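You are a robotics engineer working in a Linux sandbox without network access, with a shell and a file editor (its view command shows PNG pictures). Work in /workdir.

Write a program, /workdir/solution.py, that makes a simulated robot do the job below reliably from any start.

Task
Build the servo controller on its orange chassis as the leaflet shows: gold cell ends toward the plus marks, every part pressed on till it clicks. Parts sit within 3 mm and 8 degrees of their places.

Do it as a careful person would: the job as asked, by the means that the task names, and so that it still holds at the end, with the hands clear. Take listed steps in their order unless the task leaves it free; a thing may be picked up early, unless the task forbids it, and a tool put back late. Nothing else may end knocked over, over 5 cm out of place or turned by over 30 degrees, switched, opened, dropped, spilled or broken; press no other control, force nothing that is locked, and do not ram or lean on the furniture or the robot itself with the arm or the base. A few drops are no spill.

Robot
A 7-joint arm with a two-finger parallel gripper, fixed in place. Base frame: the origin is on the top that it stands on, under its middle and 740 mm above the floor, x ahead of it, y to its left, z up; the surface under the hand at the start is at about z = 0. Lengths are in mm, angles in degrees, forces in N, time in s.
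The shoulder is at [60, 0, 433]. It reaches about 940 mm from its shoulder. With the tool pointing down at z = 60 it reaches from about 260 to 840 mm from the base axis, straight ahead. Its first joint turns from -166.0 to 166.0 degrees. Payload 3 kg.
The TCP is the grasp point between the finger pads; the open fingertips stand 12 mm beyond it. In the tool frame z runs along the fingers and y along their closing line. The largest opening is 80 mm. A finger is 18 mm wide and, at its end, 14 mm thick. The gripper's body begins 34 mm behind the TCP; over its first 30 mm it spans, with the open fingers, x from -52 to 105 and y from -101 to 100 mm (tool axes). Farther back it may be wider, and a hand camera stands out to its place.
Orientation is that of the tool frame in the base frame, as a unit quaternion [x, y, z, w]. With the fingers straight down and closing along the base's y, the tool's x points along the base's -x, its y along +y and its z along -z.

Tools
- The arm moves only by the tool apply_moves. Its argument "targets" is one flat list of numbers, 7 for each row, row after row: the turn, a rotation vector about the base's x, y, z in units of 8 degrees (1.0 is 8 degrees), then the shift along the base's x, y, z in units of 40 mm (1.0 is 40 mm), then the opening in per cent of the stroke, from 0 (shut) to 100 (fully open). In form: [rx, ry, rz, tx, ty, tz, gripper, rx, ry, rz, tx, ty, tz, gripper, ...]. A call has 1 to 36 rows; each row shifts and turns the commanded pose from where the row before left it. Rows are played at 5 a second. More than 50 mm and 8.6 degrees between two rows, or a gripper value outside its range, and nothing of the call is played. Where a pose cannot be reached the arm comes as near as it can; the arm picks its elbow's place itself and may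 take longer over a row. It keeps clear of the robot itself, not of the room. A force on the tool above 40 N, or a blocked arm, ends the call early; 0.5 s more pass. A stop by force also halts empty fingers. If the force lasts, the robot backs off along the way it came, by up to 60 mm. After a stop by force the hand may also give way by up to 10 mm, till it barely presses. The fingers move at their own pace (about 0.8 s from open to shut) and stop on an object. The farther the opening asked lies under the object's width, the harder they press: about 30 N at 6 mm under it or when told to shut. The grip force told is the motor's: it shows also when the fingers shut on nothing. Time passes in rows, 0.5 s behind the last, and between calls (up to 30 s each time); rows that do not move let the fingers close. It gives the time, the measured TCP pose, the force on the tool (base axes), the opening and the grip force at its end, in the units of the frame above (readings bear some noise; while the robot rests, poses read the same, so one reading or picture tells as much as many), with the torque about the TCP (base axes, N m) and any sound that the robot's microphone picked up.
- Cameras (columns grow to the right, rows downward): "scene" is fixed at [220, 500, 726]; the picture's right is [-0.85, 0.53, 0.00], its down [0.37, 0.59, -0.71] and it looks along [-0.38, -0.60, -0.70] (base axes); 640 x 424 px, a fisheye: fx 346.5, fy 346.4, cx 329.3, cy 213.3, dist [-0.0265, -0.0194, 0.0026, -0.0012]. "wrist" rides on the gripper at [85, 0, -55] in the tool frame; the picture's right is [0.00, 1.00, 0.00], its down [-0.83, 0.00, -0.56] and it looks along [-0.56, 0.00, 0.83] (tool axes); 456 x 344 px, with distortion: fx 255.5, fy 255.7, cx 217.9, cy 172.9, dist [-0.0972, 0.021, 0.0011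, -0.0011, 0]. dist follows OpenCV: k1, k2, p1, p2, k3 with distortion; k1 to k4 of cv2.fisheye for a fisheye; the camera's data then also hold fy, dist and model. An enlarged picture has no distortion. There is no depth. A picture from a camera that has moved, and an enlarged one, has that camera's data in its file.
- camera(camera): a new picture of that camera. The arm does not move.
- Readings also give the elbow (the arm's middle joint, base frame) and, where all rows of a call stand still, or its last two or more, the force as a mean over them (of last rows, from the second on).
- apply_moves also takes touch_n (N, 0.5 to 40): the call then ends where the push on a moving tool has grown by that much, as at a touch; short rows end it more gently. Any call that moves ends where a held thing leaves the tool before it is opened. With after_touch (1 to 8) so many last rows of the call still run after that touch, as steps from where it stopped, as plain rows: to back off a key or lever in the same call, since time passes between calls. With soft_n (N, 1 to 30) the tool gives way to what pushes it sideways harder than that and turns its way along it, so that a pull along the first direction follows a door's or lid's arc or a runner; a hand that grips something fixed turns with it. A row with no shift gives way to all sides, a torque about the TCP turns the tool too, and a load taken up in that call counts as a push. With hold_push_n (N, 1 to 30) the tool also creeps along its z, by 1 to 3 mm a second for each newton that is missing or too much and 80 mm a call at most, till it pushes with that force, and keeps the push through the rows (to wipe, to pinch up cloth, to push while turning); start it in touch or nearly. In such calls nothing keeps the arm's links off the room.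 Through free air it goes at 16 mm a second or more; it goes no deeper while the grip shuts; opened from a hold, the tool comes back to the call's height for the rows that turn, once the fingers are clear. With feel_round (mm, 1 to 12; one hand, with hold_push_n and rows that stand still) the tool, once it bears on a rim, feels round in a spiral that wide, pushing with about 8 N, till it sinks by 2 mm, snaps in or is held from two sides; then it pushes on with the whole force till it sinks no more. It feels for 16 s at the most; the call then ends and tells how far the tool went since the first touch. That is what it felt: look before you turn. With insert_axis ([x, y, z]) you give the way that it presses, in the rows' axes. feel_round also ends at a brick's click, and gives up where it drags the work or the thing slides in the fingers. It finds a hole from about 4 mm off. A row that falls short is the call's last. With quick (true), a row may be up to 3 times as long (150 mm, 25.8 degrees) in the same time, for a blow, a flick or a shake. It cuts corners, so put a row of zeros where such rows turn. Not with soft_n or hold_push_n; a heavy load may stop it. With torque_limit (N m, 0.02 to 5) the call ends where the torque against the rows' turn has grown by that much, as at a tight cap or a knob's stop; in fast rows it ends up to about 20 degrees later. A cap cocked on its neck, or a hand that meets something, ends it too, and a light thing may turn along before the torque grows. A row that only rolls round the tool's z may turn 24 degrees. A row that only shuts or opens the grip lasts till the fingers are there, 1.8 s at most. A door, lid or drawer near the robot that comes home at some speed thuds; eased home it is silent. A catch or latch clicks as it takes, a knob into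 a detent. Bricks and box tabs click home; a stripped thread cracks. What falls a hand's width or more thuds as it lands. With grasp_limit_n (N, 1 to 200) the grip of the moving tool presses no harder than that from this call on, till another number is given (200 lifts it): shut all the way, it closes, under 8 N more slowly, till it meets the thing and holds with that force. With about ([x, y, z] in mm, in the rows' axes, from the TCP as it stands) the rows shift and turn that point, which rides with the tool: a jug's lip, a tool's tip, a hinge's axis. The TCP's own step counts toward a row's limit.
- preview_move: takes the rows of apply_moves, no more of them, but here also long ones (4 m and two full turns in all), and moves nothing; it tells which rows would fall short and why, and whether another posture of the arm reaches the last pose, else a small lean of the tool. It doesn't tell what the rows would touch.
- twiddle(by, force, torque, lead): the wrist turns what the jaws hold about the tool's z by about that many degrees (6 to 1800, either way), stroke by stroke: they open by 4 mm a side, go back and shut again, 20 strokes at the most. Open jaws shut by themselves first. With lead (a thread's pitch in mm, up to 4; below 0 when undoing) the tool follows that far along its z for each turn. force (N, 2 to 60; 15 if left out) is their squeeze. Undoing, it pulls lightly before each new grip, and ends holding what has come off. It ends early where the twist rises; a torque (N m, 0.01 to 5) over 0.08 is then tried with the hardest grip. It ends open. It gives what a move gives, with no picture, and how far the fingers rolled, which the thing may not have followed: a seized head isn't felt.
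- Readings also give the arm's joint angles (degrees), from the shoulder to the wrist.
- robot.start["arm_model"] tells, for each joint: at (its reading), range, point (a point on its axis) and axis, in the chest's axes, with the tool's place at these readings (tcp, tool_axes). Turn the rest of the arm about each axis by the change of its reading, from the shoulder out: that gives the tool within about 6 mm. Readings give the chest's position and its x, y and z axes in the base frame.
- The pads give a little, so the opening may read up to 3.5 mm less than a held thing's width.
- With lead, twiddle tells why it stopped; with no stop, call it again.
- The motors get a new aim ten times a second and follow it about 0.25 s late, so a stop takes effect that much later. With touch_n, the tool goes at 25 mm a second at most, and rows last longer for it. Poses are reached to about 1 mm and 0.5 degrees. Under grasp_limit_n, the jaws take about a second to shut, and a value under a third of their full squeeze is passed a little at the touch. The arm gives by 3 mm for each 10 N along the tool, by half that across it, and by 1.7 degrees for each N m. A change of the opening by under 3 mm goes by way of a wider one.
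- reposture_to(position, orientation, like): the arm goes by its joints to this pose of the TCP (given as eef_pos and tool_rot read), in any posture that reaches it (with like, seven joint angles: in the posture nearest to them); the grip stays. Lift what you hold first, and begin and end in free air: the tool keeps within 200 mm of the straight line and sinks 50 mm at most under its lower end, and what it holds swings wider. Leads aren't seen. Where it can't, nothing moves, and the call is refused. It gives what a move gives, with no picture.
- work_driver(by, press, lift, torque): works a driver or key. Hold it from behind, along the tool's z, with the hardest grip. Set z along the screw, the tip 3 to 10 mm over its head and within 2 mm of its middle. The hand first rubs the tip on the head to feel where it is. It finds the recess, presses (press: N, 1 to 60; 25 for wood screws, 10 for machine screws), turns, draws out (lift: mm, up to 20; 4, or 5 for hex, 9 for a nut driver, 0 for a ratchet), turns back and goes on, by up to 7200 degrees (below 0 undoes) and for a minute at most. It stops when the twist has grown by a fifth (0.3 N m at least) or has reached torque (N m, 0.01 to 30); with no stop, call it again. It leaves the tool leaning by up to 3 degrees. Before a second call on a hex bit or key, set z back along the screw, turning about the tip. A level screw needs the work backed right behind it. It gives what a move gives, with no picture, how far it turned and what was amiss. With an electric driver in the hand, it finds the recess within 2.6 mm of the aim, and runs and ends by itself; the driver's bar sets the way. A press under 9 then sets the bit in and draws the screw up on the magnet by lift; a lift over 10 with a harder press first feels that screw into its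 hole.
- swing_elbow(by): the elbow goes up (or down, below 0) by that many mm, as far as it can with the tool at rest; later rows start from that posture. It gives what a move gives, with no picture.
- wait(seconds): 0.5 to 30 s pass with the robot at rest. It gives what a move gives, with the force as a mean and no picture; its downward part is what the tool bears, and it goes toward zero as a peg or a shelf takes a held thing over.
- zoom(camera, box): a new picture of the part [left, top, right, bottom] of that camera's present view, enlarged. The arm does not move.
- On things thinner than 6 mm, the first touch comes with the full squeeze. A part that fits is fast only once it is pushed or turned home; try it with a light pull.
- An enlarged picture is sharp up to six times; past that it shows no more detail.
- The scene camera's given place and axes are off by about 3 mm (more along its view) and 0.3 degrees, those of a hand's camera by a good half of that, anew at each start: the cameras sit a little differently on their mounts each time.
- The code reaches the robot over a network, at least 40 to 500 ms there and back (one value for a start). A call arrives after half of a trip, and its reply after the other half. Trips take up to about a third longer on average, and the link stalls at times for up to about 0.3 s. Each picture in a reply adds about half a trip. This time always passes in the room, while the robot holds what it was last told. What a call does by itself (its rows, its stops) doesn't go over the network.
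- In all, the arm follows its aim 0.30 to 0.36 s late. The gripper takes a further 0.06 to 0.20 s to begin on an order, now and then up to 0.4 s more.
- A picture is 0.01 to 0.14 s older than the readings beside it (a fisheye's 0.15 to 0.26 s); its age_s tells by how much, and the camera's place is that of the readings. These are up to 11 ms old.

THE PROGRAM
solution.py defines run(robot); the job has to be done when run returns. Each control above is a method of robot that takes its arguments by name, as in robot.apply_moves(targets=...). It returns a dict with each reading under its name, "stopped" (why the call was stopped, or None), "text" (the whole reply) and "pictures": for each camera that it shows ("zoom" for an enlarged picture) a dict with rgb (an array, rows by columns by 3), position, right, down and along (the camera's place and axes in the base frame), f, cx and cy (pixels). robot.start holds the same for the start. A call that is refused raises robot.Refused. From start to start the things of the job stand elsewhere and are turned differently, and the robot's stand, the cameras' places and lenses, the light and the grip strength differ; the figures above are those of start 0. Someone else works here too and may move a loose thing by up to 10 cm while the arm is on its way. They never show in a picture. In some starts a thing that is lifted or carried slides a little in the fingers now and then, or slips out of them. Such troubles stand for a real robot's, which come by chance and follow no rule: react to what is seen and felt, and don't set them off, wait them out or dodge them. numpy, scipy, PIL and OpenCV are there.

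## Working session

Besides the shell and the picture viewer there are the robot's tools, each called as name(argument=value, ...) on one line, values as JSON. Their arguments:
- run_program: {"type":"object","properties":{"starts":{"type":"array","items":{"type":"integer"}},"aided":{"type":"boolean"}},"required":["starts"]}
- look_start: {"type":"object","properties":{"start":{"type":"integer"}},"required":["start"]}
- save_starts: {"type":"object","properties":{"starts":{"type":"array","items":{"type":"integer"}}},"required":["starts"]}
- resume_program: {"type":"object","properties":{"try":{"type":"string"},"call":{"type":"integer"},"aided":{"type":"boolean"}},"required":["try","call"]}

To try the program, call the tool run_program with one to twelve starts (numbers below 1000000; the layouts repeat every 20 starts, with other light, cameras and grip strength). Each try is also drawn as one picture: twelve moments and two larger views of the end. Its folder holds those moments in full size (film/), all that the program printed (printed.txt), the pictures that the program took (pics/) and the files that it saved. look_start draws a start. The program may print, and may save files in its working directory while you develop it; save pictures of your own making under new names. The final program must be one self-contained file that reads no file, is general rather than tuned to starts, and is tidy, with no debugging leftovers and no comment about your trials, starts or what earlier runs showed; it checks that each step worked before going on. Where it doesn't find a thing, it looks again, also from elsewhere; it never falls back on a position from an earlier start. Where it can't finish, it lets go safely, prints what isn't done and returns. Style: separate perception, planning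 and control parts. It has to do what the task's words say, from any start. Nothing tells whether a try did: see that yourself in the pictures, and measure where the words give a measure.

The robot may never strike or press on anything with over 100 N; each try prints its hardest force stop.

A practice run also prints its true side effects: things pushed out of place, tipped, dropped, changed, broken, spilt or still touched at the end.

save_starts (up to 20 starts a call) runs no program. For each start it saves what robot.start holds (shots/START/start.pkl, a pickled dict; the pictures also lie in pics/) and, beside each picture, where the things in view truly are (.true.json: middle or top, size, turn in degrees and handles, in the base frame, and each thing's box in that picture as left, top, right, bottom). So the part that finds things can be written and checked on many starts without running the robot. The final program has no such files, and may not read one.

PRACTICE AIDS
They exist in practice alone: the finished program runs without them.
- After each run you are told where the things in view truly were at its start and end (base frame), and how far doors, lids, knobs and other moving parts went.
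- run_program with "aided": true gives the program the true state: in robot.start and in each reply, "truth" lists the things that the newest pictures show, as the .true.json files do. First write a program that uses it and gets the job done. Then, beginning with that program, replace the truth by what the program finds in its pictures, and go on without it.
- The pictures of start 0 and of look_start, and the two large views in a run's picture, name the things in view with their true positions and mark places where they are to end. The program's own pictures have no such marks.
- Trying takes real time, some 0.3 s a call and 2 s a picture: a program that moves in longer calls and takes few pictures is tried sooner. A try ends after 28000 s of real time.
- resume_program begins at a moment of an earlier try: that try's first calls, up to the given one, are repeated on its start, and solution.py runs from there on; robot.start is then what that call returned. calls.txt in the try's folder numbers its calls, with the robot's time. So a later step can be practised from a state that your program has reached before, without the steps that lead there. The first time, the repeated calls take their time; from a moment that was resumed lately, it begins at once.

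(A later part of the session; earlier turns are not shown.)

```bash
cd /workdir/src; cat a_geometry.py b_shapes.py b_kit.py
```

```text
"""Builds the servo controller on its orange chassis.

Perception matches models of the kit to pictures of the hand's camera. Planning finds grips, postures and clear ways.
Control takes each part in the leaflet's order, feels it into its seat, and presses it on till it is heard to click.
"""
import itertools
import re
from dataclasses import dataclass, field

import cv2
import numpy as np
from scipy.ndimage import map_coordinates
from scipy.sparse.csgraph import dijkstra
from scipy.spatial.transform import Rotation

inv = np.linalg.inv
norm = np.linalg.norm
UP = np.array([0.0, 0.0, 1.0])
CHANCE = np.random.default_rng(0)
CUBE = np.array(list(itertools.product((1, -1), repeat=3)))


class Trouble(Exception):
    """A step did not work; the text says why."""


# ======================================================================================
# Geometry. Lengths are in mm, angles in degrees, poses are 4 x 4 matrices.
# ======================================================================================

def pose(p=(0, 0, 0), yaw=0.0, pitch=0.0, roll=0.0):
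    """A pose, or as many as the arguments hold."""
    angles = np.stack(np.broadcast_arrays(yaw, pitch, roll), -1)
    T = np.zeros((*np.broadcast_shapes(np.shape(p)[:-1], angles.shape[:-1]), 4, 4))
    T[..., :3, :3] = Rotation.from_euler('ZYX', angles, degrees=True).as_matrix()
    T[..., :3, 3], T[..., 3, 3] = p, 1
    return T


def twist(step):
    """The pose made of a shift (step[:3]) and a rotation vector (step[3:]), or one for each row of steps."""
    T = pose(step[..., :3])
    T[..., :3, :3] = Rotation.from_rotvec(step[..., 3:], degrees=True).as_matrix()
    return T


def downward(p, yaw=0.0, pitch=0.0, roll=0.0):
    """A tool pose that points down; at yaw 0 it closes along y, with the camera toward -x."""
    return pose(p, yaw, 180 + pitch, roll)


def shifted(T, x=0.0, y=0.0, z=0.0):
    return pose((x, y, z)) @ T


def carry(T, points):
    return np.asarray(points, float) @ T[:3, :3].T + T[:3, 3]


def heading(T):
    return float(np.degrees(np.arctan2(T[1, 0], T[0, 0])))


def tilt(T):
    return np.degrees(np.arccos(np.clip(T[..., 2, 2], -1, 1)))


def turn_between(A, B):
    """The rotation vector, in base axes, that turns A into B."""
    return Rotation.from_matrix(B[:3, :3] @ A[:3, :3].T).as_rotvec(degrees=True)


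def apart(A, B):
    return norm(A[:3, 3] - B[:3, 3])


def unit(v):
    return v / np.maximum(norm(v, axis=-1, keepdims=True), 1e-9)


def dot(a, b):
    return (a * b).sum(-1)


def lattice(count):
    """The whole points up to count from the origin on each axis, the nearest first."""
    return np.array(sorted(itertools.product(range(-count, count + 1), repeat=3), key=lambda p: np.dot(p, p)))


def disc(centre, radius):
    return [(centre[0] + radius * np.cos(a), centre[1] + radius * np.sin(a)) for a in np.radians(np.arange(0, 360, 30))]


class Boxes:
    """A set of oriented boxes: frames (n, 4, 4) and half sizes (n, 3)."""

    def __init__(self, frames=(), halves=()):
        self.frames = np.array(frames, float).reshape(-1, 4, 4)
        self.halves = np.array(halves, float).reshape(-1, 3)

    @classmethod
    def spanning(cls, *spans):
        """Boxes along the axes, each given as (x0, x1, y0, y1, z0, z1)."""
        spans = np.array(spans, float).reshape(-1, 3, 2)
        return cls([pose(middle) for middle in spans.mean(2)], abs(np.diff(spans))[..., 0] / 2)

    def __add__(self, other):
        return Boxes([*self.frames, *other.frames], [*self.halves, *other.halves])

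    def __iter__(self):
        return map(Boxes, self.frames, self.halves)

    def at(self, T):
        return Boxes(T @ self.frames, self.halves)

    def around(self, point, radius):
        near = norm(np.maximum(abs(self.local(point[None])[0]) - self.halves, 0), axis=1) < radius
        return Boxes(self.frames[near], self.halves[near])

    def lowest(self, poses):
        """For each pose of these boxes, the height of their lowest corner."""
        rows = (np.reshape(poses, (-1, 1, 4, 4)) @ self.frames)[:, :, 2]
        return (rows[..., 3] - dot(abs(rows[..., :3]), self.halves)).min(1)

    def local(self, points):
        """Points (n, 3) in the frame of each box, (n, boxes, 3)."""
        axes = self.frames[:, :3, :3]
        origins = np.einsum('bi,bij->bj', self.frames[:, :3, 3], axes)
        return (points @ axes.transpose(1, 0, 2).reshape(3, -1)).reshape(len(points), len(axes), 3) - origins

    def distance(self, points, cap=150.0):
        """From points (..., 3) to the nearest box, up to the cap."""
        flat = np.reshape(points, (-1, 3))
        middles, spans = self.frames[:, :3, 3], dot(abs(self.frames[:, :3, :3]), self.halves[:, None]) + cap
        near = ((middles - spans < flat.max(0)) & (middles + spans > flat.min(0))).all(1)
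        out = np.maximum(abs(Boxes(self.frames[near], self.halves[near]).local(flat)) - self.halves[near], 0)
        return np.sqrt(np.einsum('nbi,nbi->nb', out, out).min(1, initial=cap ** 2)).reshape(np.shape(points)[:-1])

    def hide(self, points, eye, slack=0.0):
        """Whether a box, grown by the slack, lies between each point and the eye."""
        start = self.local(np.reshape(points, (-1, 3)))
        way = self.local(eye[None]) - start + 1e-9
        low, high = ((side * (self.halves + slack) - start) / way for side in (-1, 1))
        return (np.maximum(low, high).min(-1, initial=1) > np.minimum(low, high).max(-1, initial=0)).any(1)

    def gap(self, poses, other, cap=60.0):
        """For each pose of these boxes, their gap to the other boxes, by separating axes."""
        frames = np.reshape(poses, (-1, 1, 4, 4)) @ self.frames
        offsets = other.frames[:, :3, 3] - frames[:, :, None, :3, 3]
        out = abs(other.local(frames[..., :3, 3].reshape(-1, 3))).reshape(offsets.shape) - other.halves
        n, a, b = np.nonzero(norm(np.maximum(out, 0), axis=-1) < norm(self.halves, axis=1)[:, None] + cap)
        mine, theirs = frames[n, a, :3, :3], other.frames[b, :3, :3]
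        rows, other_rows = mine.transpose(0, 2, 1), theirs.transpose(0, 2, 1)
        crossed = np.cross(rows[:, :, None], other_rows[:, None]).reshape(-1, 9, 3)
        axes = np.concatenate([rows, other_rows, unit(crossed)], 1)
        apartness = (abs(dot(axes, offsets[n, a, b, None])) - dot(abs(axes @ mine), self.halves[a, None])
                     - dot(abs(axes @ theirs), other.halves[b, None]))
        apartness[norm(axes, axis=-1) < 0.5] = -1e4
        gaps = np.full(len(frames), float(cap))
        np.minimum.at(gaps, n, apartness.max(1, initial=-1e4))
        return gaps


# ======================================================================================
# What the kit looks like, and where the leaflet puts each part
# ======================================================================================

WOOD, ORANGE, RED, PURPLE, BLUE, GREEN, LIME, YELLOW, DARK, LIGHT, MUDDY = (1 << bit for bit in range(11))
GREY = DARK | LIGHT


@dataclass
class Solid:
    """A convex prism of one colour. The edges of a detail count only in the last passes of a fit."""
    outline: np.ndarray
    low: float
    high: float
    colour: int
    detail: bool = False
    frame: np.ndarray = field(default_factory=pose)

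    @property
    def round(self):
        return len(self.outline) > 4

    def box(self):
        (x0, y0), (x1, y1) = self.outline.min(0), self.outline.max(0)
        return Boxes.spanning((x0, x1, y0, y1, self.low, self.high)).at(self.frame)


def block(x, y, length, width, low, high, colour, detail=False, frame=pose()):
    corners = np.array([(-1, -1), (1, -1), (1, 1), (-1, 1)]) * (length / 2, width / 2) + (x, y)
    return Solid(corners, low, high, colour, detail, frame)


def rod(x, y, diameter, low, high, colour, detail=False, frame=pose()):
    angles = np.linspace(0, 2 * np.pi, 32, endpoint=False)
    return Solid(np.c_[np.cos(angles), np.sin(angles)] * diameter / 2 + (x, y), low, high, colour, detail, frame)


def socket(x, length, width, low, high, wall=2.0):
    return ([block(x + s * (length - wall) / 2, 0, wall, width, low, high, DARK, True) for s in (1, -1)]
            + [block(x, s * (width - wall) / 2, length - wall, wall, low, high, DARK, True) for s in (1, -1)])


class Shape:
    """Solids, sampled along their edges and over their faces, so that they can be matched to a picture.

    The colour gives the shape away; it looks the same after a turn by its period, or after any if that is 0. It can be held
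    by its handle, which is a slice of its solids; the pads must then cover some of the core.
    """

    def __init__(self, colour, period, spacing, solids, handle=slice(None)):
        self.colour, self.period, self.solids = colour, period, solids
        self.boxes = sum((solid.box() for solid in solids), Boxes())
        self.palette = np.bitwise_or.reduce([solid.colour for solid in solids if solid.colour > 0]) & ~WOOD
        edges, faces, corners, planes, self.first_planes = [], [], [], [], []
        for index, solid in enumerate(solids):
            sides = len(solid.outline)
            low, high = (carry(solid.frame, np.c_[solid.outline, [z] * sides]) for z in (solid.low, solid.high))
            up, following = solid.frame[:3, 2], np.roll(np.arange(sides), -1)
            normals = unit(np.cross(low[following] - low, up))
            self.first_planes.append(len(planes))
            planes.extend(np.c_[[*normals, up, -up], [*dot(normals, low), up @ high[0], -up @ low[0]]])
            thin = solid.high - solid.low < 0.3
            for i, j in enumerate(following):
                lines = [(high[i], high[j], normals[i], up, False)]
                if not thin:
                    lines += [(low[i], low[j], normals[i], -up, False), (low[j], high[j], normals[i], normals[j], solid.round)]
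                    if not solid.round or i % 4 == 0:
                        faces += [(*p, *normals[i], solid.colour) for p in
                                  self.over(low[i], low[j] - low[i], high[i] - low[i], 1.6 * spacing)]
                for a, b, first, second, smooth in lines:
                    count = max(int(norm(b - a) / spacing), 1)
                    if smooth or not solid.round or i % max(int(spacing / norm(b - a)), 1) == 0:
                        edges += [(*(a + (b - a) * (k + 0.5) / count), *unit(b - a), *first, *second, smooth, solid.detail, index)
                                  for k in range(count)]
            for rim, normal in ((high, up), (low, -up)):
                a, b, d = rim[0], rim[sides // 4], rim[3 * sides // 4]
                faces += [(*p, *normal, solid.colour) for p in self.over(a, b - a, d - a, 1.6 * spacing)]
            corners.append(np.vstack([low, high]))
        self.edge_table, self.corners, self.planes = np.array(edges), np.vstack(corners), np.array(planes)
        self.face_table = CHANCE.permutation(faces)
        self.middle = (self.corners.min(0) + self.corners.max(0)) / 2
        self.size = np.ptp(self.corners, axis=0)
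        self.bounds = Boxes([pose(self.middle)], [self.size / 2])
        self.handle = np.vstack(corners[handle])
        self.handle_middle, half = (self.handle.min(0) + self.handle.max(0)) / 2, np.ptp(self.handle, axis=0) / 2
        self.axis = solids[0].frame[:3, 2] if solids[0].round else None
        self.core = Boxes([pose(self.handle_middle)], [(half - 2) * (1 if self.axis is None else abs(self.axis))])

    @staticmethod
    def over(corner, first, second, spacing):
        shares = [(np.arange(n) + 0.5) / n for n in (max(round(norm(side) / spacing), 1) for side in (first, second))]
        return [corner + a * first + b * second for a, b in itertools.product(*shares)]

    def unrolled(self, T):
        """T; for a round shape, rolled about its own axis till it is as upright as can be."""
        if self.axis is None or abs(T[2, :3] @ self.axis) > 0.98:
            return T
        rolled = T @ pose(self.middle) @ twist(np.outer(range(360), (0, 0, 0, *self.axis))) @ pose(-self.middle)
        return rolled[(rolled[:, 2, 0] + rolled[:, 2, 2]).argmax()]

    def lowered(self, T):
        """T, moved straight up or down till the shape's lowest point is on the bench."""
        return pose(np.multiply.outer(-(T[..., 2, :3] @ self.corners.T).min(-1) - T[..., 2, 3], UP)) @ T

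    def levelled(self, T, most):
        """T, set upright about the shape's middle if it leans by less than most degrees."""
        return pose(carry(T, self.middle), heading(T)) @ pose(-self.middle) if tilt(T) < most else T

    def unhidden(self, points, eye):
        """Whether no solid lies between each point and the eye."""
        slope = unit(eye - points) @ self.planes[:, :3].T
        at = (self.planes[:, 3] - 0.03 - points @ self.planes[:, :3].T) / np.where(abs(slope) < 1e-9, 1e-9, slope)
        enters = np.maximum.reduceat(np.where(slope < 0, at, 0), self.first_planes, axis=1)
        leaves = np.minimum.reduceat(np.where(slope >= 0, at, 1e4), self.first_planes, axis=1)
        return ~(leaves > np.maximum(enters, 0)).any(1)

    def edges(self, eye, details=True):
        """Rows (point, direction, ...) of the edge samples that an eye in the shape's frame can see."""
        table = self.edge_table
        first, second = (dot(eye - table[:, :3], table[:, k:k + 3]) > 0 for k in (6, 9))
        table = table[np.where(table[:, 12] > 0, first ^ second, first | second) & (details | (table[:, 13] == 0))]
        return table[self.unhidden(table[:, :3], eye)]

    def faces(self, eye):
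        """Points on the faces that the eye can see, their colours, and how squarely each is seen."""
        table = self.face_table[dot(unit(eye - self.face_table[:, :3]), self.face_table[:, 3:6]) > 0.15]
        table = table[self.unhidden(table[:, :3], eye)]
        return table[:, :3], table[:, 6].astype(int), dot(unit(eye - table[:, :3]), table[:, 3:6])


PLATE_TOP, BOARD_TOP, HOOD_TOP, REST_TOP, FOOT = 23.0, 9.0, 40.0, 4.0, 6.0
BOARD_Y, SHAFT_X = 24.0, 67.0
HOLDER_X, HOLDER_Y, HOLDER_TOP, CELL_BED = 52.0, -32.0, 39.5, 26.5
PLUS_X, PLUS_Y = 26.0, -50.0
SOCKETS = {'display module': (-60, 25, 29), 'driver module': (-29, 20, 31), 'relay': (-3, 17.7, 21.8),
           'fuse': (19, 12.4, 21.8), 'terminal block': (41.3, 15.3, 24.3)}
ALONG_X = pose((0, 0, 9), pitch=90)


def holder(x):
    return ([block(x + s * 34.8, HOLDER_Y, 2.4, 20, PLATE_TOP, HOLDER_TOP, DARK, True) for s in (1, -1)]
            + [block(x + s * 22, HOLDER_Y + t * 11.1, 5.5, 2.5, PLATE_TOP, 36.4, DARK, True) for s in (1, -1) for t in (1, -1)]
            + [block(x, HOLDER_Y, 67, 12, PLATE_TOP, CELL_BED, DARK)])


CHASSIS = Shape(ORANGE, 360, 5, [
    block(0, -3.6, 240, 155, 0, 18.4, GREY), block(0, 0, 204, 124, 20, PLATE_TOP, ORANGE), *holder(-HOLDER_X), *holder(HOLDER_X),
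    rod(0, HOLDER_Y, 17.5, PLATE_TOP, 28.3, DARK | ORANGE, True)])
BOARD = Shape(GREEN, 360, 4, [
    block(0, 0, 159.6, 55.6, 0, 8, GREY), block(0, 0, 158.8, 54.8, 8, BOARD_TOP, GREEN),
    block(SHAFT_X, 0, 12, 12, BOARD_TOP, 18, GREY), rod(SHAFT_X, 0, 6, 18, 51, GREY | WOOD | GREEN, True),
    *[wall for x, length, width in SOCKETS.values() for wall in socket(x, length, width, BOARD_TOP, 14)]], handle=slice(2))
DISPLAY = Shape(DARK, 180, 2, [
    block(0, 0, 20, 24, 0, FOOT, DARK), block(0, 0, 26, 29.6, FOOT, 7.6, BLUE | DARK, True),
    block(0, 0, 25, 27.8, 7.6, 16.4, GREY | WOOD), block(0, 0, 22, 24, 16.6, 16.7, DARK)])
DRIVER = Shape(RED, 180, 2, [
    block(0, 0, 15, 26, 0, FOOT, DARK), block(0, 0, 20, 31.8, FOOT, 7.6, RED),
    *[block(0, s * 13.6, 10, 2.6, 7.6, 9.8, DARK, True) for s in (1, -1)], block(0, 0, 13.4, 22, 7.6, 20.8, GREY | WOOD)])
RELAY = Shape(BLUE, 180, 1.5, [block(0, 0, 13, 17, 0, FOOT, DARK), block(0, 0, 15, 19, FOOT, 21, BLUE)])
FUSE = Shape(YELLOW, 180, 1.5, [block(0, 0, 7.5, 17, 0, FOOT, DARK), block(0, 0, 9, 19.8, FOOT, 19, YELLOW)])
TERMINAL = Shape(LIME, 180, 1.5, [
    block(0, 0, 10.6, 19.6, 0, FOOT, DARK), block(0, 0, 12.8, 21.8, FOOT, 19, LIME),
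    *[rod(0, y, 3.6, 19.2, 19.4, GREY | GREEN, True) for y in (-7.5, -2.5, 2.5, 7.5)]])
BUZZER = Shape(DARK, 0, 1.5, [
    rod(0, 0, 11.5, 0, FOOT, DARK), rod(0, 0, 15.9, FOOT, 17.8, DARK), rod(0, 0, 3, 18, 18.1, GREY, True)])
KNOB = Shape(DARK, 0, 1.5, [rod(0, 0, 17.9, 0, 15.6, DARK), rod(0, 0, 13.2, 16.7, 16.8, LIGHT | WOOD)])
CELL = Shape(PURPLE, 360, 2, [
    rod(0, 0, 18, -31.8, 20.6, PURPLE, frame=ALONG_X), rod(0, 0, 18, 20.6, 31.6, YELLOW | ORANGE, frame=ALONG_X)])
HOOD = Shape(ORANGE, 360, 5, [
    block(0, 0, 204, 124, 0, HOOD_TOP, ORANGE), block(0, -5, 53, 14, HOOD_TOP, 58, ORANGE, True),
    block(-13, 25, 130, 38, HOOD_TOP, 40.1, ~0), block(0, -41.8, 76, 12.6, HOOD_TOP, 40.1, GREY),
    rod(SHAFT_X, BOARD_Y, 9.2, HOOD_TOP, 40.1, ~0, True)], handle=slice(1, 2))
CELL_REST = Shape(GREY, 180, 4, [
    block(0, 0, 56, 84, 0, REST_TOP, GREY | PURPLE),
    *[block(x, y, 6, 2.5, REST_TOP, 13.5, GREY | PURPLE, True) for x in (-22, 22) for y in (-35, -13, 13, 35)]])

# The leaflet's frame lies in the middle of its front edge; the sheet leans back from there.
LEAFLET_WIDTH = 420.0
LEAFLET = Boxes.spanning((-216, 216, -5, 95, 0, 300)).at(pose(roll=-27))


@dataclass(eq=False)
class Part:
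    """A part of the kit.

    It is held with the fingertips at its tip, or aside from there along its x axis, closing along its y axis turned by across.
    It is let go at the drop above its seat and then pressed on at one of its tops. On its way in it meets less than the drag, in N.
    """
    name: str
    shape: Shape
    seat: np.ndarray = None
    tip: tuple = None
    width: float = None
    tops: list = None
    drag: float = 2.4
    drop: float = 2.5
    across: float = 0.0
    asides: tuple = (0,)
    place: np.ndarray = None
    last_seen: np.ndarray = None
    fitted: bool = False


def kit():
    """The parts, in the leaflet's order."""
    def module(name, shape, tip, width):
        seat = pose((SOCKETS[name][0], BOARD_Y, PLATE_TOP + BOARD_TOP + 1))
        return Part(name, shape, seat, (0, 0, tip), width, [(0, 0, shape.size[2])])

    def cell(name, x):
        return Part(name, CELL, pose((x, HOLDER_Y, CELL_BED + 1.5)), (0.6, 0, 8.5), 65, [(0, 0, 18)], drag=7, drop=6.5, across=90)

    return [Part('main board', BOARD, pose((0, BOARD_Y, PLATE_TOP)), (0, 0, 2), 56, [(8, 23, BOARD_TOP), (SHAFT_X, 0, 51)],
                 drag=5, asides=(0, 14, -14, 45, -45, 54, -54)),
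            module('display module', DISPLAY, 9, 28), module('driver module', DRIVER, 11, 22),
            module('relay', RELAY, 8, 19), module('fuse', FUSE, 8, 20), module('terminal block', TERMINAL, 8, 22),
            Part('buzzer', BUZZER, pose((0, HOLDER_Y, PLATE_TOP)), (0, 0, 7.1), 16, [(0, 0, 18)], drag=5, drop=4),
            cell('first cell', -HOLDER_X), cell('second cell', HOLDER_X),
            Part('hood', HOOD, pose((0, 0, PLATE_TOP)), (0, -5, 42.5), 14, [(0, -5, 58)], drag=5),
            Part('knob', KNOB, pose((SHAFT_X, BOARD_Y, 65)), (0, 0, 4), 18, [(0, 0, 16.8)], drop=6.5)]
```

```bash
cd /workdir/src; cat c_vision.py c_search.py
```

```text
# ======================================================================================
# Perception: pictures, and matching shapes to them
# ======================================================================================

# Coloured classes as (direction, tolerance, least strength) in the plane of log(red / green), log(blue / green).
HUES = {ORANGE: (-42, 22, 0.62), RED: (-4, 19, 0.5), PURPLE: (58, 24, 0.3), BLUE: (132, 28, 0.3),
        GREEN: (-146, 30, 0.22), YELLOW: (-80, 16, 0.75)}
WOOD_CHROMA = np.array([0.19, -0.32])
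LEVEL_MOVES, ALL_MOVES = (0, 1, 5), (0, 1, 2, 3, 4, 5)


def chroma(rgb):
    """Per pixel, log(red / green), log(blue / green) and the brightness."""
    level = cv2.GaussianBlur(np.asarray(rgb, np.float32), (0, 0), 0.6) + 6
    return np.log(level[..., 0] / level[..., 1]), np.log(level[..., 2] / level[..., 1]), level.max(-1)


class WhiteBalance:
    """Learns the camera's colour cast from the deepest common shade of the bench's wood; glare makes the wood paler."""
    CASTS = np.linspace(-0.17, 0.17, 35)

    def __init__(self):
        self.counts = np.zeros((len(self.CASTS) - 1,) * 2)

    def learn(self, rgb):
        a, b, value = chroma(rgb)
        self.counts += np.histogram2d(a[value > 70] - WOOD_CHROMA[0], b[value > 70] - WOOD_CHROMA[1], self.CASTS)[0]

    @property
    def cast(self):
        counts = cv2.GaussianBlur(self.counts, (0, 0), 1.2)
        merit = counts * (counts > 0.1 * counts.max()) * np.exp(-self.CASTS[1:] / 0.04)
        return self.CASTS[list(np.unravel_index(merit.argmax(), merit.shape))] + 0.005


def colour_classes(rgb, cast):
    a, b, value = chroma(rgb)
    a, b = a - cast[0], b - cast[1]
    strength, direction = np.hypot(a, b), np.degrees(np.arctan2(b, a))
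    woodiness = (a * WOOD_CHROMA[0] + b * WOOD_CHROMA[1]) / (WOOD_CHROMA @ WOOD_CHROMA)
    wood = (woodiness > 0.53) & (woodiness < 1.8) & (abs(direction + 58) < 17)
    usual = np.median(value[wood]) if wood.mean() > 0.03 else 140.0
    classes = np.where(wood & (value > 0.3 * usual), WOOD, 0)
    for colour, (hue, tolerance, least) in HUES.items():
        classes |= colour * ((abs((direction - hue + 180) % 360 - 180) < tolerance) & (strength > least) & (value > 0.22 * usual))
    classes |= LIME * (((classes & GREEN) > 0) & ((direction % 360 > 210) | (value > 0.75 * usual)))
    neutral = strength < 0.24
    classes |= DARK * ((neutral & (value < 0.66 * usual)) | ((strength < 0.6) & (value < 0.36 * usual)))
    classes |= LIGHT * (neutral & (value > 0.56 * usual) & ~wood)
    return np.where(classes > 0, classes, MUDDY)


class View:
    """A picture of the hand's camera, taken with the tool at this pose and the camera at this pose in the tool's frame.

    It is clear where no finger covers it. Screens are things that may hide a part; muted pixels tell nothing by their colour.
    """

    def __init__(self, picture, tool, mount, opening, cast):
        self.rgb, self.tool, self.camera = np.asarray(picture['rgb']), tool, tool @ mount
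        self.height, self.width = self.rgb.shape[:2]
        self.focal = np.array([picture['f'], picture.get('fy', picture['f'])])
        self.centre = np.array([picture['cx'], picture['cy']]) - 0.5
        self.distortion = np.array(picture.get('dist', np.zeros(5)), float)
        self.classes = colour_classes(self.rgb, cast)
        self.blurs = {}
        self.clear = ~self.covered(fingers(opening).at(tool), 1.0)
        self.screens, self.muted = Boxes(), ~self.clear

    def covered(self, boxes, slack):
        """The pixels that these boxes, grown by the slack, cover."""
        mask = np.zeros((self.height, self.width), np.uint8)
        for frame, half in zip(boxes.frames, boxes.halves):
            pixels = self.project(carry(frame, CUBE * (half + slack)))
            cv2.fillConvexPoly(mask, cv2.convexHull(np.clip(pixels, -2e4, 2e4).astype(np.int32)), 1)
        return mask > 0

    def distort(self, xy):
        k1, k2, p1, p2, k3 = self.distortion
        x, y, r2 = xy[..., 0], xy[..., 1], np.minimum(dot(xy, xy), 2.0)
        tangential = np.stack([2 * p1 * x * y + p2 * (r2 + 2 * x * x), p1 * (r2 + 2 * y * y) + 2 * p2 * x * y], -1)
        return xy * (1 + r2 * (k1 + r2 * (k2 + r2 * k3)))[..., None] + tangential

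    def project(self, points, camera=None):
        local = carry(inv(self.camera if camera is None else camera), points)
        return self.distort(np.clip(local[..., :2] / np.maximum(local[..., 2:], 1.0), -30, 30)) * self.focal + self.centre

    def on_level(self, pixels, z):
        """Where the rays of these pixels meet the level z."""
        xy = seen = (np.asarray(pixels, float) - self.centre) / self.focal
        for _ in range(8):
            xy = xy + seen - self.distort(xy)
        rays = np.concatenate([xy, np.ones_like(xy[..., :1])], -1) @ self.camera[:3, :3].T
        return self.camera[:3, 3] + rays * (z - self.camera[2, 3]) / np.minimum(rays[..., 2:], -0.05)

    def pixels_per_mm(self, point):
        return self.focal[0] / max(carry(inv(self.camera), point)[2], 1.0)

    def shows(self, pixels, border=1):
        inside = ((pixels >= border) & (pixels <= np.array([self.width, self.height]) - 1 - border)).all(-1)
        return inside & self.lookup(self.clear, pixels)

    def tells(self, pixels):
        return self.shows(pixels) & ~self.lookup(self.muted, pixels)

    def unscreened(self, points):
        return ~self.screens.hide(points, self.camera[:3, 3], -0.7)

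    def lookup(self, image, pixels):
        return image[np.clip(np.rint(pixels[..., 1]), 0, self.height - 1).astype(int),
                     np.clip(np.rint(pixels[..., 0]), 0, self.width - 1).astype(int)]

    def profiles(self, pixels, blur):
        """The picture's colours at these pixels, blurred, on a scale that suits dark and bright places alike."""
        if blur not in self.blurs:
            self.blurs[blur] = cv2.GaussianBlur(np.sqrt(self.rgb.astype(np.float32) + 8), (0, 0), blur)
        at = [pixels[..., 1], pixels[..., 0]]
        return np.stack([map_coordinates(self.blurs[blur][..., k], at, order=1, mode='nearest') for k in range(3)], -1)

    def eye(self, T):
        return carry(inv(T), self.camera[:3, 3])


@dataclass
class EdgeMatch:
    """Edge samples of a shape, and the edges of one picture that were found across them."""
    view: View
    rows: np.ndarray
    targets: np.ndarray
    normals: np.ndarray
    weights: np.ndarray

    def misses(self, T, camera=None):
        return dot(self.view.project(carry(T, self.rows[:, :3]), camera) - self.targets, self.normals)


def match_edges(view, shape, T, reach):
    """Look across each visible edge, up to reach mm either way, for the picture's sharpest change."""
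    scale = view.pixels_per_mm(carry(T, shape.middle))
    rows = shape.edges(view.eye(T), details=reach < 1.7 and scale > 1.2)
    rows = rows[view.shows(view.project(carry(T, rows[:, :3])), 3) & view.unscreened(carry(T, rows[:, :3]))]
    pixels = view.project(carry(T, rows[:, :3]))
    normals = unit(view.project(carry(T, rows[:, :3] + rows[:, 3:6])) - pixels) @ [[0, 1], [-1, 0]]
    span = max(reach * scale, 2.0)
    step = max(span / 14, 0.5)
    offsets = np.arange(-np.ceil(span / step) - 1, np.ceil(span / step) + 1.5) * step
    blur = 0.7 if step < 0.9 else 1.5 if step < 2 else 3.0
    colours = view.profiles(pixels[:, None] + offsets[:, None] * normals[:, None], blur)
    change = norm(colours[:, 2:] - colours[:, :-2], axis=-1) / (2 * step) * max(blur, 1.0)
    peak = (change[:, 1:-1] >= change[:, 2:]) & (change[:, 1:-1] >= change[:, :-2])
    merit = peak * np.minimum(change[:, 1:-1], 0.7 + 0.3 * change[:, 1:-1]) * np.exp(-(offsets[2:-2] / span) ** 2)
    best, each = merit.argmax(1) + 1, np.arange(len(rows))
    before, at, after = (change[each, best + k] for k in (-1, 0, 1))
    found = offsets[best + 1] + step * np.clip(0.5 * (after - before) / np.maximum(2 * at - before - after, 1e-6), -1, 1)
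    weights = np.clip((at - 0.1) / 0.5, 0, 1) * (merit.max(1, initial=0) > 0)
    return EdgeMatch(view, rows, pixels + found[:, None] * normals, normals, weights)


def robust_solve(misses, weights, spread, stiffness):
    """The parameters that make misses(parameters) small, with outliers played down; stiffness holds them near 0."""
    x = np.zeros(len(stiffness))
    now = misses(x)
    slopes = np.stack([(misses(step) - now) / 0.01 for step in 0.01 * np.eye(len(x))], -1)
    for widen in (4, 2, 1.4, 1, 1, 1):
        w = weights / (1 + ((now + slopes @ x) / (spread * widen)) ** 2) ** 2
        x = -np.linalg.solve((slopes.T * w) @ slopes + np.diag(stiffness), (slopes.T * w) @ now)
    return x


def moved_by(T, shape, moves, amounts, axes):
    """T after small moves about the shape's middle; moves 0 to 2 shift along these axes, 3 to 5 turn round them."""
    step, pivot = np.zeros(6), pose(carry(T, shape.middle))
    step[list(moves)], pivot[:3, :3] = amounts, axes
    return pivot @ twist(step) @ inv(pivot) @ T


def refine(shape, T, views, reaches, moves=LEVEL_MOVES, axes=np.eye(3)):
    """Move a shape until its edges lie on those of the pictures."""
    for reach in reaches:
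        matches = [match_edges(view, shape, T, reach) for view in views]
        spread = np.concatenate([np.full(len(m.rows), max(0.3 * reach * m.view.pixels_per_mm(carry(T, shape.middle)), 0.7))
                                 for m in matches])
        amounts = robust_solve(lambda x: np.concatenate([m.misses(moved_by(T, shape, moves, x, axes)) for m in matches]),
                               np.concatenate([m.weights for m in matches]), spread, np.full(len(moves), 0.5))
        T = moved_by(T, shape, moves, amounts, axes)
    return T


def calibrate(shape, T, views, mount):
    """The pose of a fixed shape and the camera's pose on the hand, from pictures taken from all round, near and far."""
    for reach in (10, 8, 6, 5, 4, 3, 1.6, 1.2, 0.8, 0.6):
        matches = [match_edges(view, shape, T, reach) for view in views]
        moves = (0, 1, 2, 5)

        def misses(x):
            moved = moved_by(T, shape, moves, x[6:], np.eye(3))
            return np.concatenate([m.misses(moved, m.view.camera @ twist(x[:6])) for m in matches])

        x = robust_solve(misses, np.concatenate([m.weights for m in matches]), max(0.6 * reach, 0.6), np.full(10, 0.5))
        T, mount = moved_by(T, shape, moves, x[6:], np.eye(3)), mount @ twist(x[:6])
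        for view in views:
            view.camera = view.tool @ mount
    return T, mount


# ======================================================================================
# Perception: finding things
# ======================================================================================

SURE, GOOD, LIKELY = 0.78, 0.68, 0.6


def blobs(view, shape, colour=None, but=Boxes()):
    """The places where the picture has a patch, of the shape's colour or the given one, about as large as the shape."""
    patches = ((view.classes & (colour or shape.colour)) > 0) & ~view.muted & ~view.covered(but, 2.0)
    joint = max(int(min(shape.size) * view.focal[0] / view.camera[2, 3] / 2), 1) if shape is DRIVER else 1
    patches = cv2.morphologyEx(patches.astype(np.uint8), cv2.MORPH_CLOSE, np.ones((joint, joint)))
    _, _, stats, centres = cv2.connectedComponentsWithStats(patches)
    spots = view.on_level(centres[1:], shape.middle[2])
    areas = stats[1:, cv2.CC_STAT_AREA] / np.array([view.pixels_per_mm(spot) ** 2 for spot in spots])
    shares = areas / np.prod(np.sort(shape.size)[1:])
    return spots[(shares > (0.04 if shape is DRIVER else 0.15)) & (shares < 4) & (stats[1:, cv2.CC_STAT_AREA] >= 5)]


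def on_wood(view, shape, spot):
    """Whether the picture shows the bench's wood round a shape at this spot."""
    rings = np.array([disc(spot, shape.size.max() / 2 + gap) for gap in (14, 30)]).reshape(-1, 2)
    pixels = view.project(np.c_[rings, np.zeros(len(rings))])
    return ((view.lookup(view.classes, pixels) & WOOD) > 0)[view.shows(pixels)].sum() >= 7


def colour_match(view, shape, T, shifts=np.zeros((1, 3)), most=1000):
    """For each shift of T, from 0 to 1: the faces have their colours, and the shape's own colour ends at its outline."""
    points, colours, squareness = shape.faces(view.eye(T))
    centre, points = carry(T, shape.middle), carry(T, points)
    seen, (weights, agreement) = view.unscreened(points), np.zeros((2, len(shifts)))
    for colour in np.unique(colours):
        group = np.nonzero(colours == colour)[0]
        weight, group = squareness[group].sum() ** 0.4, group[:most]
        pixels = view.project(points[group] + shifts[:, None])
        shown = (view.tells(pixels) & seen[group]) * squareness[group] * weight / squareness[group].sum()
        weights += shown.sum(1)
        agreement += (shown * ((view.lookup(view.classes, pixels) & colour) > 0)).sum(1)
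    around = outline(view, shape, T, 2 + 0.02 * shape.size.max() * view.pixels_per_mm(centre))
    around = around + (view.project(centre + shifts) - view.project(centre))[:, None]
    shown = view.tells(around)
    spill = (shown & ((view.lookup(view.classes, around) & shape.colour) > 0)).sum(1) / np.maximum(shown.sum(1), 1)
    in_sight = (view.tells(view.project(points[:30] + shifts[:, None])) & seen[:30]).mean(1)
    return agreement / np.maximum(weights, 1e-6) * (1 - 0.6 * spill) * np.minimum(2 * in_sight, 1)


def outline(view, shape, T, gap):
    """Pixels all round the shape's picture, gap pixels outside it."""
    hull = cv2.convexHull(view.project(carry(T, shape.corners)).astype(np.float32))[:, 0]
    sides = np.roll(hull, -1, 0) - hull
    ends = np.cumsum(norm(sides, axis=1))
    along = (np.arange(40) + 0.5) / 40 * ends[-1]
    side = np.searchsorted(ends, along)
    way = unit(sides[side])
    return hull[side] + sides[side] - way * (ends[side] - along)[:, None] + gap * way @ [[0, -1], [1, 0]]


def edge_match(view, shape, T):
    """The share of the shape's edges that the picture shows in their place."""
    match = match_edges(view, shape, T, 1.5)
    tolerance = max(0.45 * view.pixels_per_mm(carry(T, shape.middle)), 0.8)
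    return float((np.minimum(2 * match.weights, 1) * np.exp(-(match.misses(T) / tolerance) ** 4)).sum() / max(len(match.rows), 20))


def likeness(view, shape, T):
    """From 0 to 1, how well the picture shows the shape at T."""
    return float(np.sqrt(colour_match(view, shape, T)[0] * edge_match(view, shape, T)))


def best_shifts(view, shape, T, yaws, step, count):
    """For each turn of T about the upright, the shift on a grid that suits the colours best, as (score, pose); best first."""
    shifts = step * np.array([(x, y, 0) for x in range(-count, count + 1) for y in range(-count, count + 1)])
    shifts = shifts[norm(shifts, axis=1).argsort()]
    guesses = []
    for yaw in yaws:
        turned = moved_by(T, shape, (5,), (yaw,), np.eye(3))
        scores = colour_match(view, shape, turned, shifts, 40 if count > 3 else 200)
        guesses.append((scores.max(), shifted(turned, *shifts[scores.argmax()])))
    return sorted(guesses, key=lambda guess: -guess[0])


def locate(view, shape, spot, rest=pose()):
    """The likeness and the pose of the shape's best fit near a spot, resting as given and turned any way."""
    step, period = shape.size.max() / 16, shape.period if tilt(rest) < 5 else 360
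    guesses = best_shifts(view, shape, shifted(rest, *(spot - carry(rest, shape.middle))[:2]), np.arange(0, max(period, 1), 12), step, 4)
    tried, best = [], (0.0, None)
    for score, T in guesses:
        if len(tried) == 4 or score < max(0.75 * guesses[0][0], 0.3):
            break
        if all(norm(turn_between(T, other)) > 30 for other in tried):
            tried.append(T)
            for finer in (2, 5):
                T = best_shifts(view, shape, T, np.array([0, -6, 6, -12, 12]) / finer, step / finer, 2)[0][1]
            T = refine(shape, T, [view], (3, 2, 1.5, 1.2, 0.8, 0.6))
            best = max(best, (likeness(view, shape, T), T), key=lambda fit: fit[0])
    return best


def relocate(view, shape, T, moves=LEVEL_MOVES):
    """The likeness and the pose of a shape that is thought to be at T; it is taken to have moved only if that fits clearly better."""
    kept = refine(shape, T, [view], (1.5, 1.5, 1, 0.6), moves)
    score = likeness(view, shape, kept)
    other, moved = (0.0, None) if score > SURE else locate(view, shape, carry(T, shape.middle), T)
    return (other, nearest_alike(shape, moved, T)) if other > max(score + 0.1, 0.5) else (score, kept)


@dataclass(eq=False)
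class Sighting:
    score: float
    shape: Shape
    place: np.ndarray

    def clashes(self, other):
        """Whether both cannot be true, as one lies within the other. A cell may lie on its rest."""
        return ({self.shape, other.shape} != {CELL, CELL_REST} and apart(self.place, other.place) < 250
                and self.shape.bounds.gap(self.place, other.shape.bounds.at(other.place))[0] < -5)


class Search:
    """Collects, picture by picture, sightings of some parts among things that are known."""

    def __init__(self, parts, assembly, known):
        self.parts, self.assembly, self.known, self.sightings, self.tried = parts, assembly, known, [], []

    def leads(self, view):
        """(shape, spot) for each patch of a wide picture that deserves a closer look."""
        for shape in sorted({part.shape for part in self.parts}, key=lambda shape: -shape.size.prod()):
            for spot in [*blobs(view, shape, but=self.assembly), *blobs(view, shape, ~WOOD, self.assembly)]:
                sure = [s for s in self.sightings if s.score > (LIKELY if s.shape.size.max() > 100 else SURE)]
                taken = sum((s.shape.bounds.at(s.place) for s in sure if {s.shape, shape} != {CELL, CELL_REST}), self.known)
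                if (sum(s.shape is shape and s.score > SURE for s in sure) < sum(part.shape is shape for part in self.parts)
                        and norm(spot - SHOULDER) < 950 and on_wood(view, shape, spot)
                        and not taken.hide(spot, view.camera[:3, 3], -2)[0]
                        and not any(tried is shape and norm(spot - at) < 0.4 * shape.size.max() and (seen is view or score < 0.4)
                                    for tried, at, seen, score in self.tried)):
                    self.tried.append([shape, spot, view, 0.0])
                    yield shape, spot

    def judge(self, view, shape, spot):
        """Follow up the last lead in an enlarged picture."""
        patches = [at for at in blobs(view, shape, but=self.assembly) if norm(at - spot) < 0.7 * shape.size.max()]
        score, place = locate(view, shape, np.mean(patches, axis=0)) if patches else (0.0, None)
        self.tried[-1][3] = score
        if score > 0.4:
            new = Sighting(score, shape, place)
            if not any(old.score >= score and old.clashes(new) for old in self.sightings):
                self.sightings = [old for old in self.sightings if not old.clashes(new)] + [new]

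    def best(self, least):
        """Pairs of a part and the best sighting of its shape that scores at least this much."""
        left = sorted((s for s in self.sightings if s.score >= least), key=lambda sighting: -sighting.score)
        for part in self.parts:
            sighting = next((s for s in left if s.shape is part.shape), None)
            if sighting is not None:
                left.remove(sighting)
                yield part, sighting


def newness(view, shape, spot):
    """Per pixel, from 0 to 1, how much of a patch as large as the shape at the spot has its colours and is not muted."""
    shares = sum(weight * ((view.classes & colours) > 0) for weight, colours in ((0.5, shape.palette), (0.5, shape.colour)))
    blur = 0.22 * np.median(shape.size) * view.pixels_per_mm(spot)
    return cv2.GaussianBlur(np.float32(shares * ~view.muted), (0, 0), blur, borderType=cv2.BORDER_CONSTANT)


def new_patches(view, shape):
    """(newness, spot on the bench behind it) for each patch of a wide picture that may be the shape."""
    image = newness(view, shape, view.on_level(view.centre, 30))
    _, _, _, peaks = cv2.connectedComponentsWithStats(np.uint8((image > 0.2) & (image > cv2.dilate(image, np.ones((21, 21))) - 0.01)))
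    return zip(view.lookup(image, peaks[1:]), view.on_level(peaks[1:], shape.size.min() / 2))


def fit_freely(views, shape, spot, seeds):
    """The likeness and the pose of the shape's best fit, lying any way near a spot, to pictures from several sides."""
    def climb(T, step):
        shifts = step * lattice(1)
        scores = sum(colour_match(view, shape, T, shifts, 40) for view in views)
        return scores.max(), shifted(T, *shifts[scores.argmax()])

    size, points = shape.size.max(), spot + 3 * lattice(10)
    centre = points[sum(view.lookup(newness(view, shape, spot), view.project(points)) for view in views).argmax()]
    tilts = [*CHANCE.uniform(-180, 180, (120, 2)), *itertools.product((0, 0, 0, 90, 180, 270), (0, 0, 90, 270) * 8)]
    guesses = pose(centre, CHANCE.uniform(0, 360, len(tilts)), *np.transpose(tilts)) @ pose(-shape.middle)
    climbers, fits = sorted((climb(T, size / 10) for T in guesses), key=lambda fit: -fit[0]), list(seeds)
    for fit in climbers[:14]:
        for share in np.geomspace(1, 0.2, 20):
            turned = moved_by(fit[1], shape, (3, 4, 5), share * CHANCE.normal(0, 14, 3), np.eye(3))
            fit = max(fit, climb(turned, share * size / 14), key=lambda fit: fit[0])
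        fits.append(fit[1])
    fits = [refine(shape, T, views, (3 + size / 40, 3, 3, 2, 2, 1.5, 1, 0.6), ALL_MOVES) for T in fits]
    return max(((np.mean(sorted(likeness(view, shape, T) for view in views)[-3:]), T) for T in fits), key=lambda fit: fit[0])


def plus_end(views, chassis, holder_x):
    """1 or -1: the way along the chassis's x in which the white plus mark lies from the middle of a cell holder."""
    patch = np.array([(x, y, PLATE_TOP) for x in range(-5, 6) for y in range(-4, 5)])
    paleness = {1: [], -1: []}
    for view, end in itertools.product(views, paleness):
        pixels = view.project(carry(chassis, patch + (holder_x + end * PLUS_X, PLUS_Y, 0)))
        if view.shows(pixels).all():
            green = view.lookup(view.rgb[..., 1], pixels)
            paleness[end].append(np.percentile(green, 92) - np.percentile(green, 45))
    log('plus', {k: np.round(v) for k, v in paleness.items()})  # DEV
    return max(paleness, key=lambda end: np.median(paleness[end] or 0))
```

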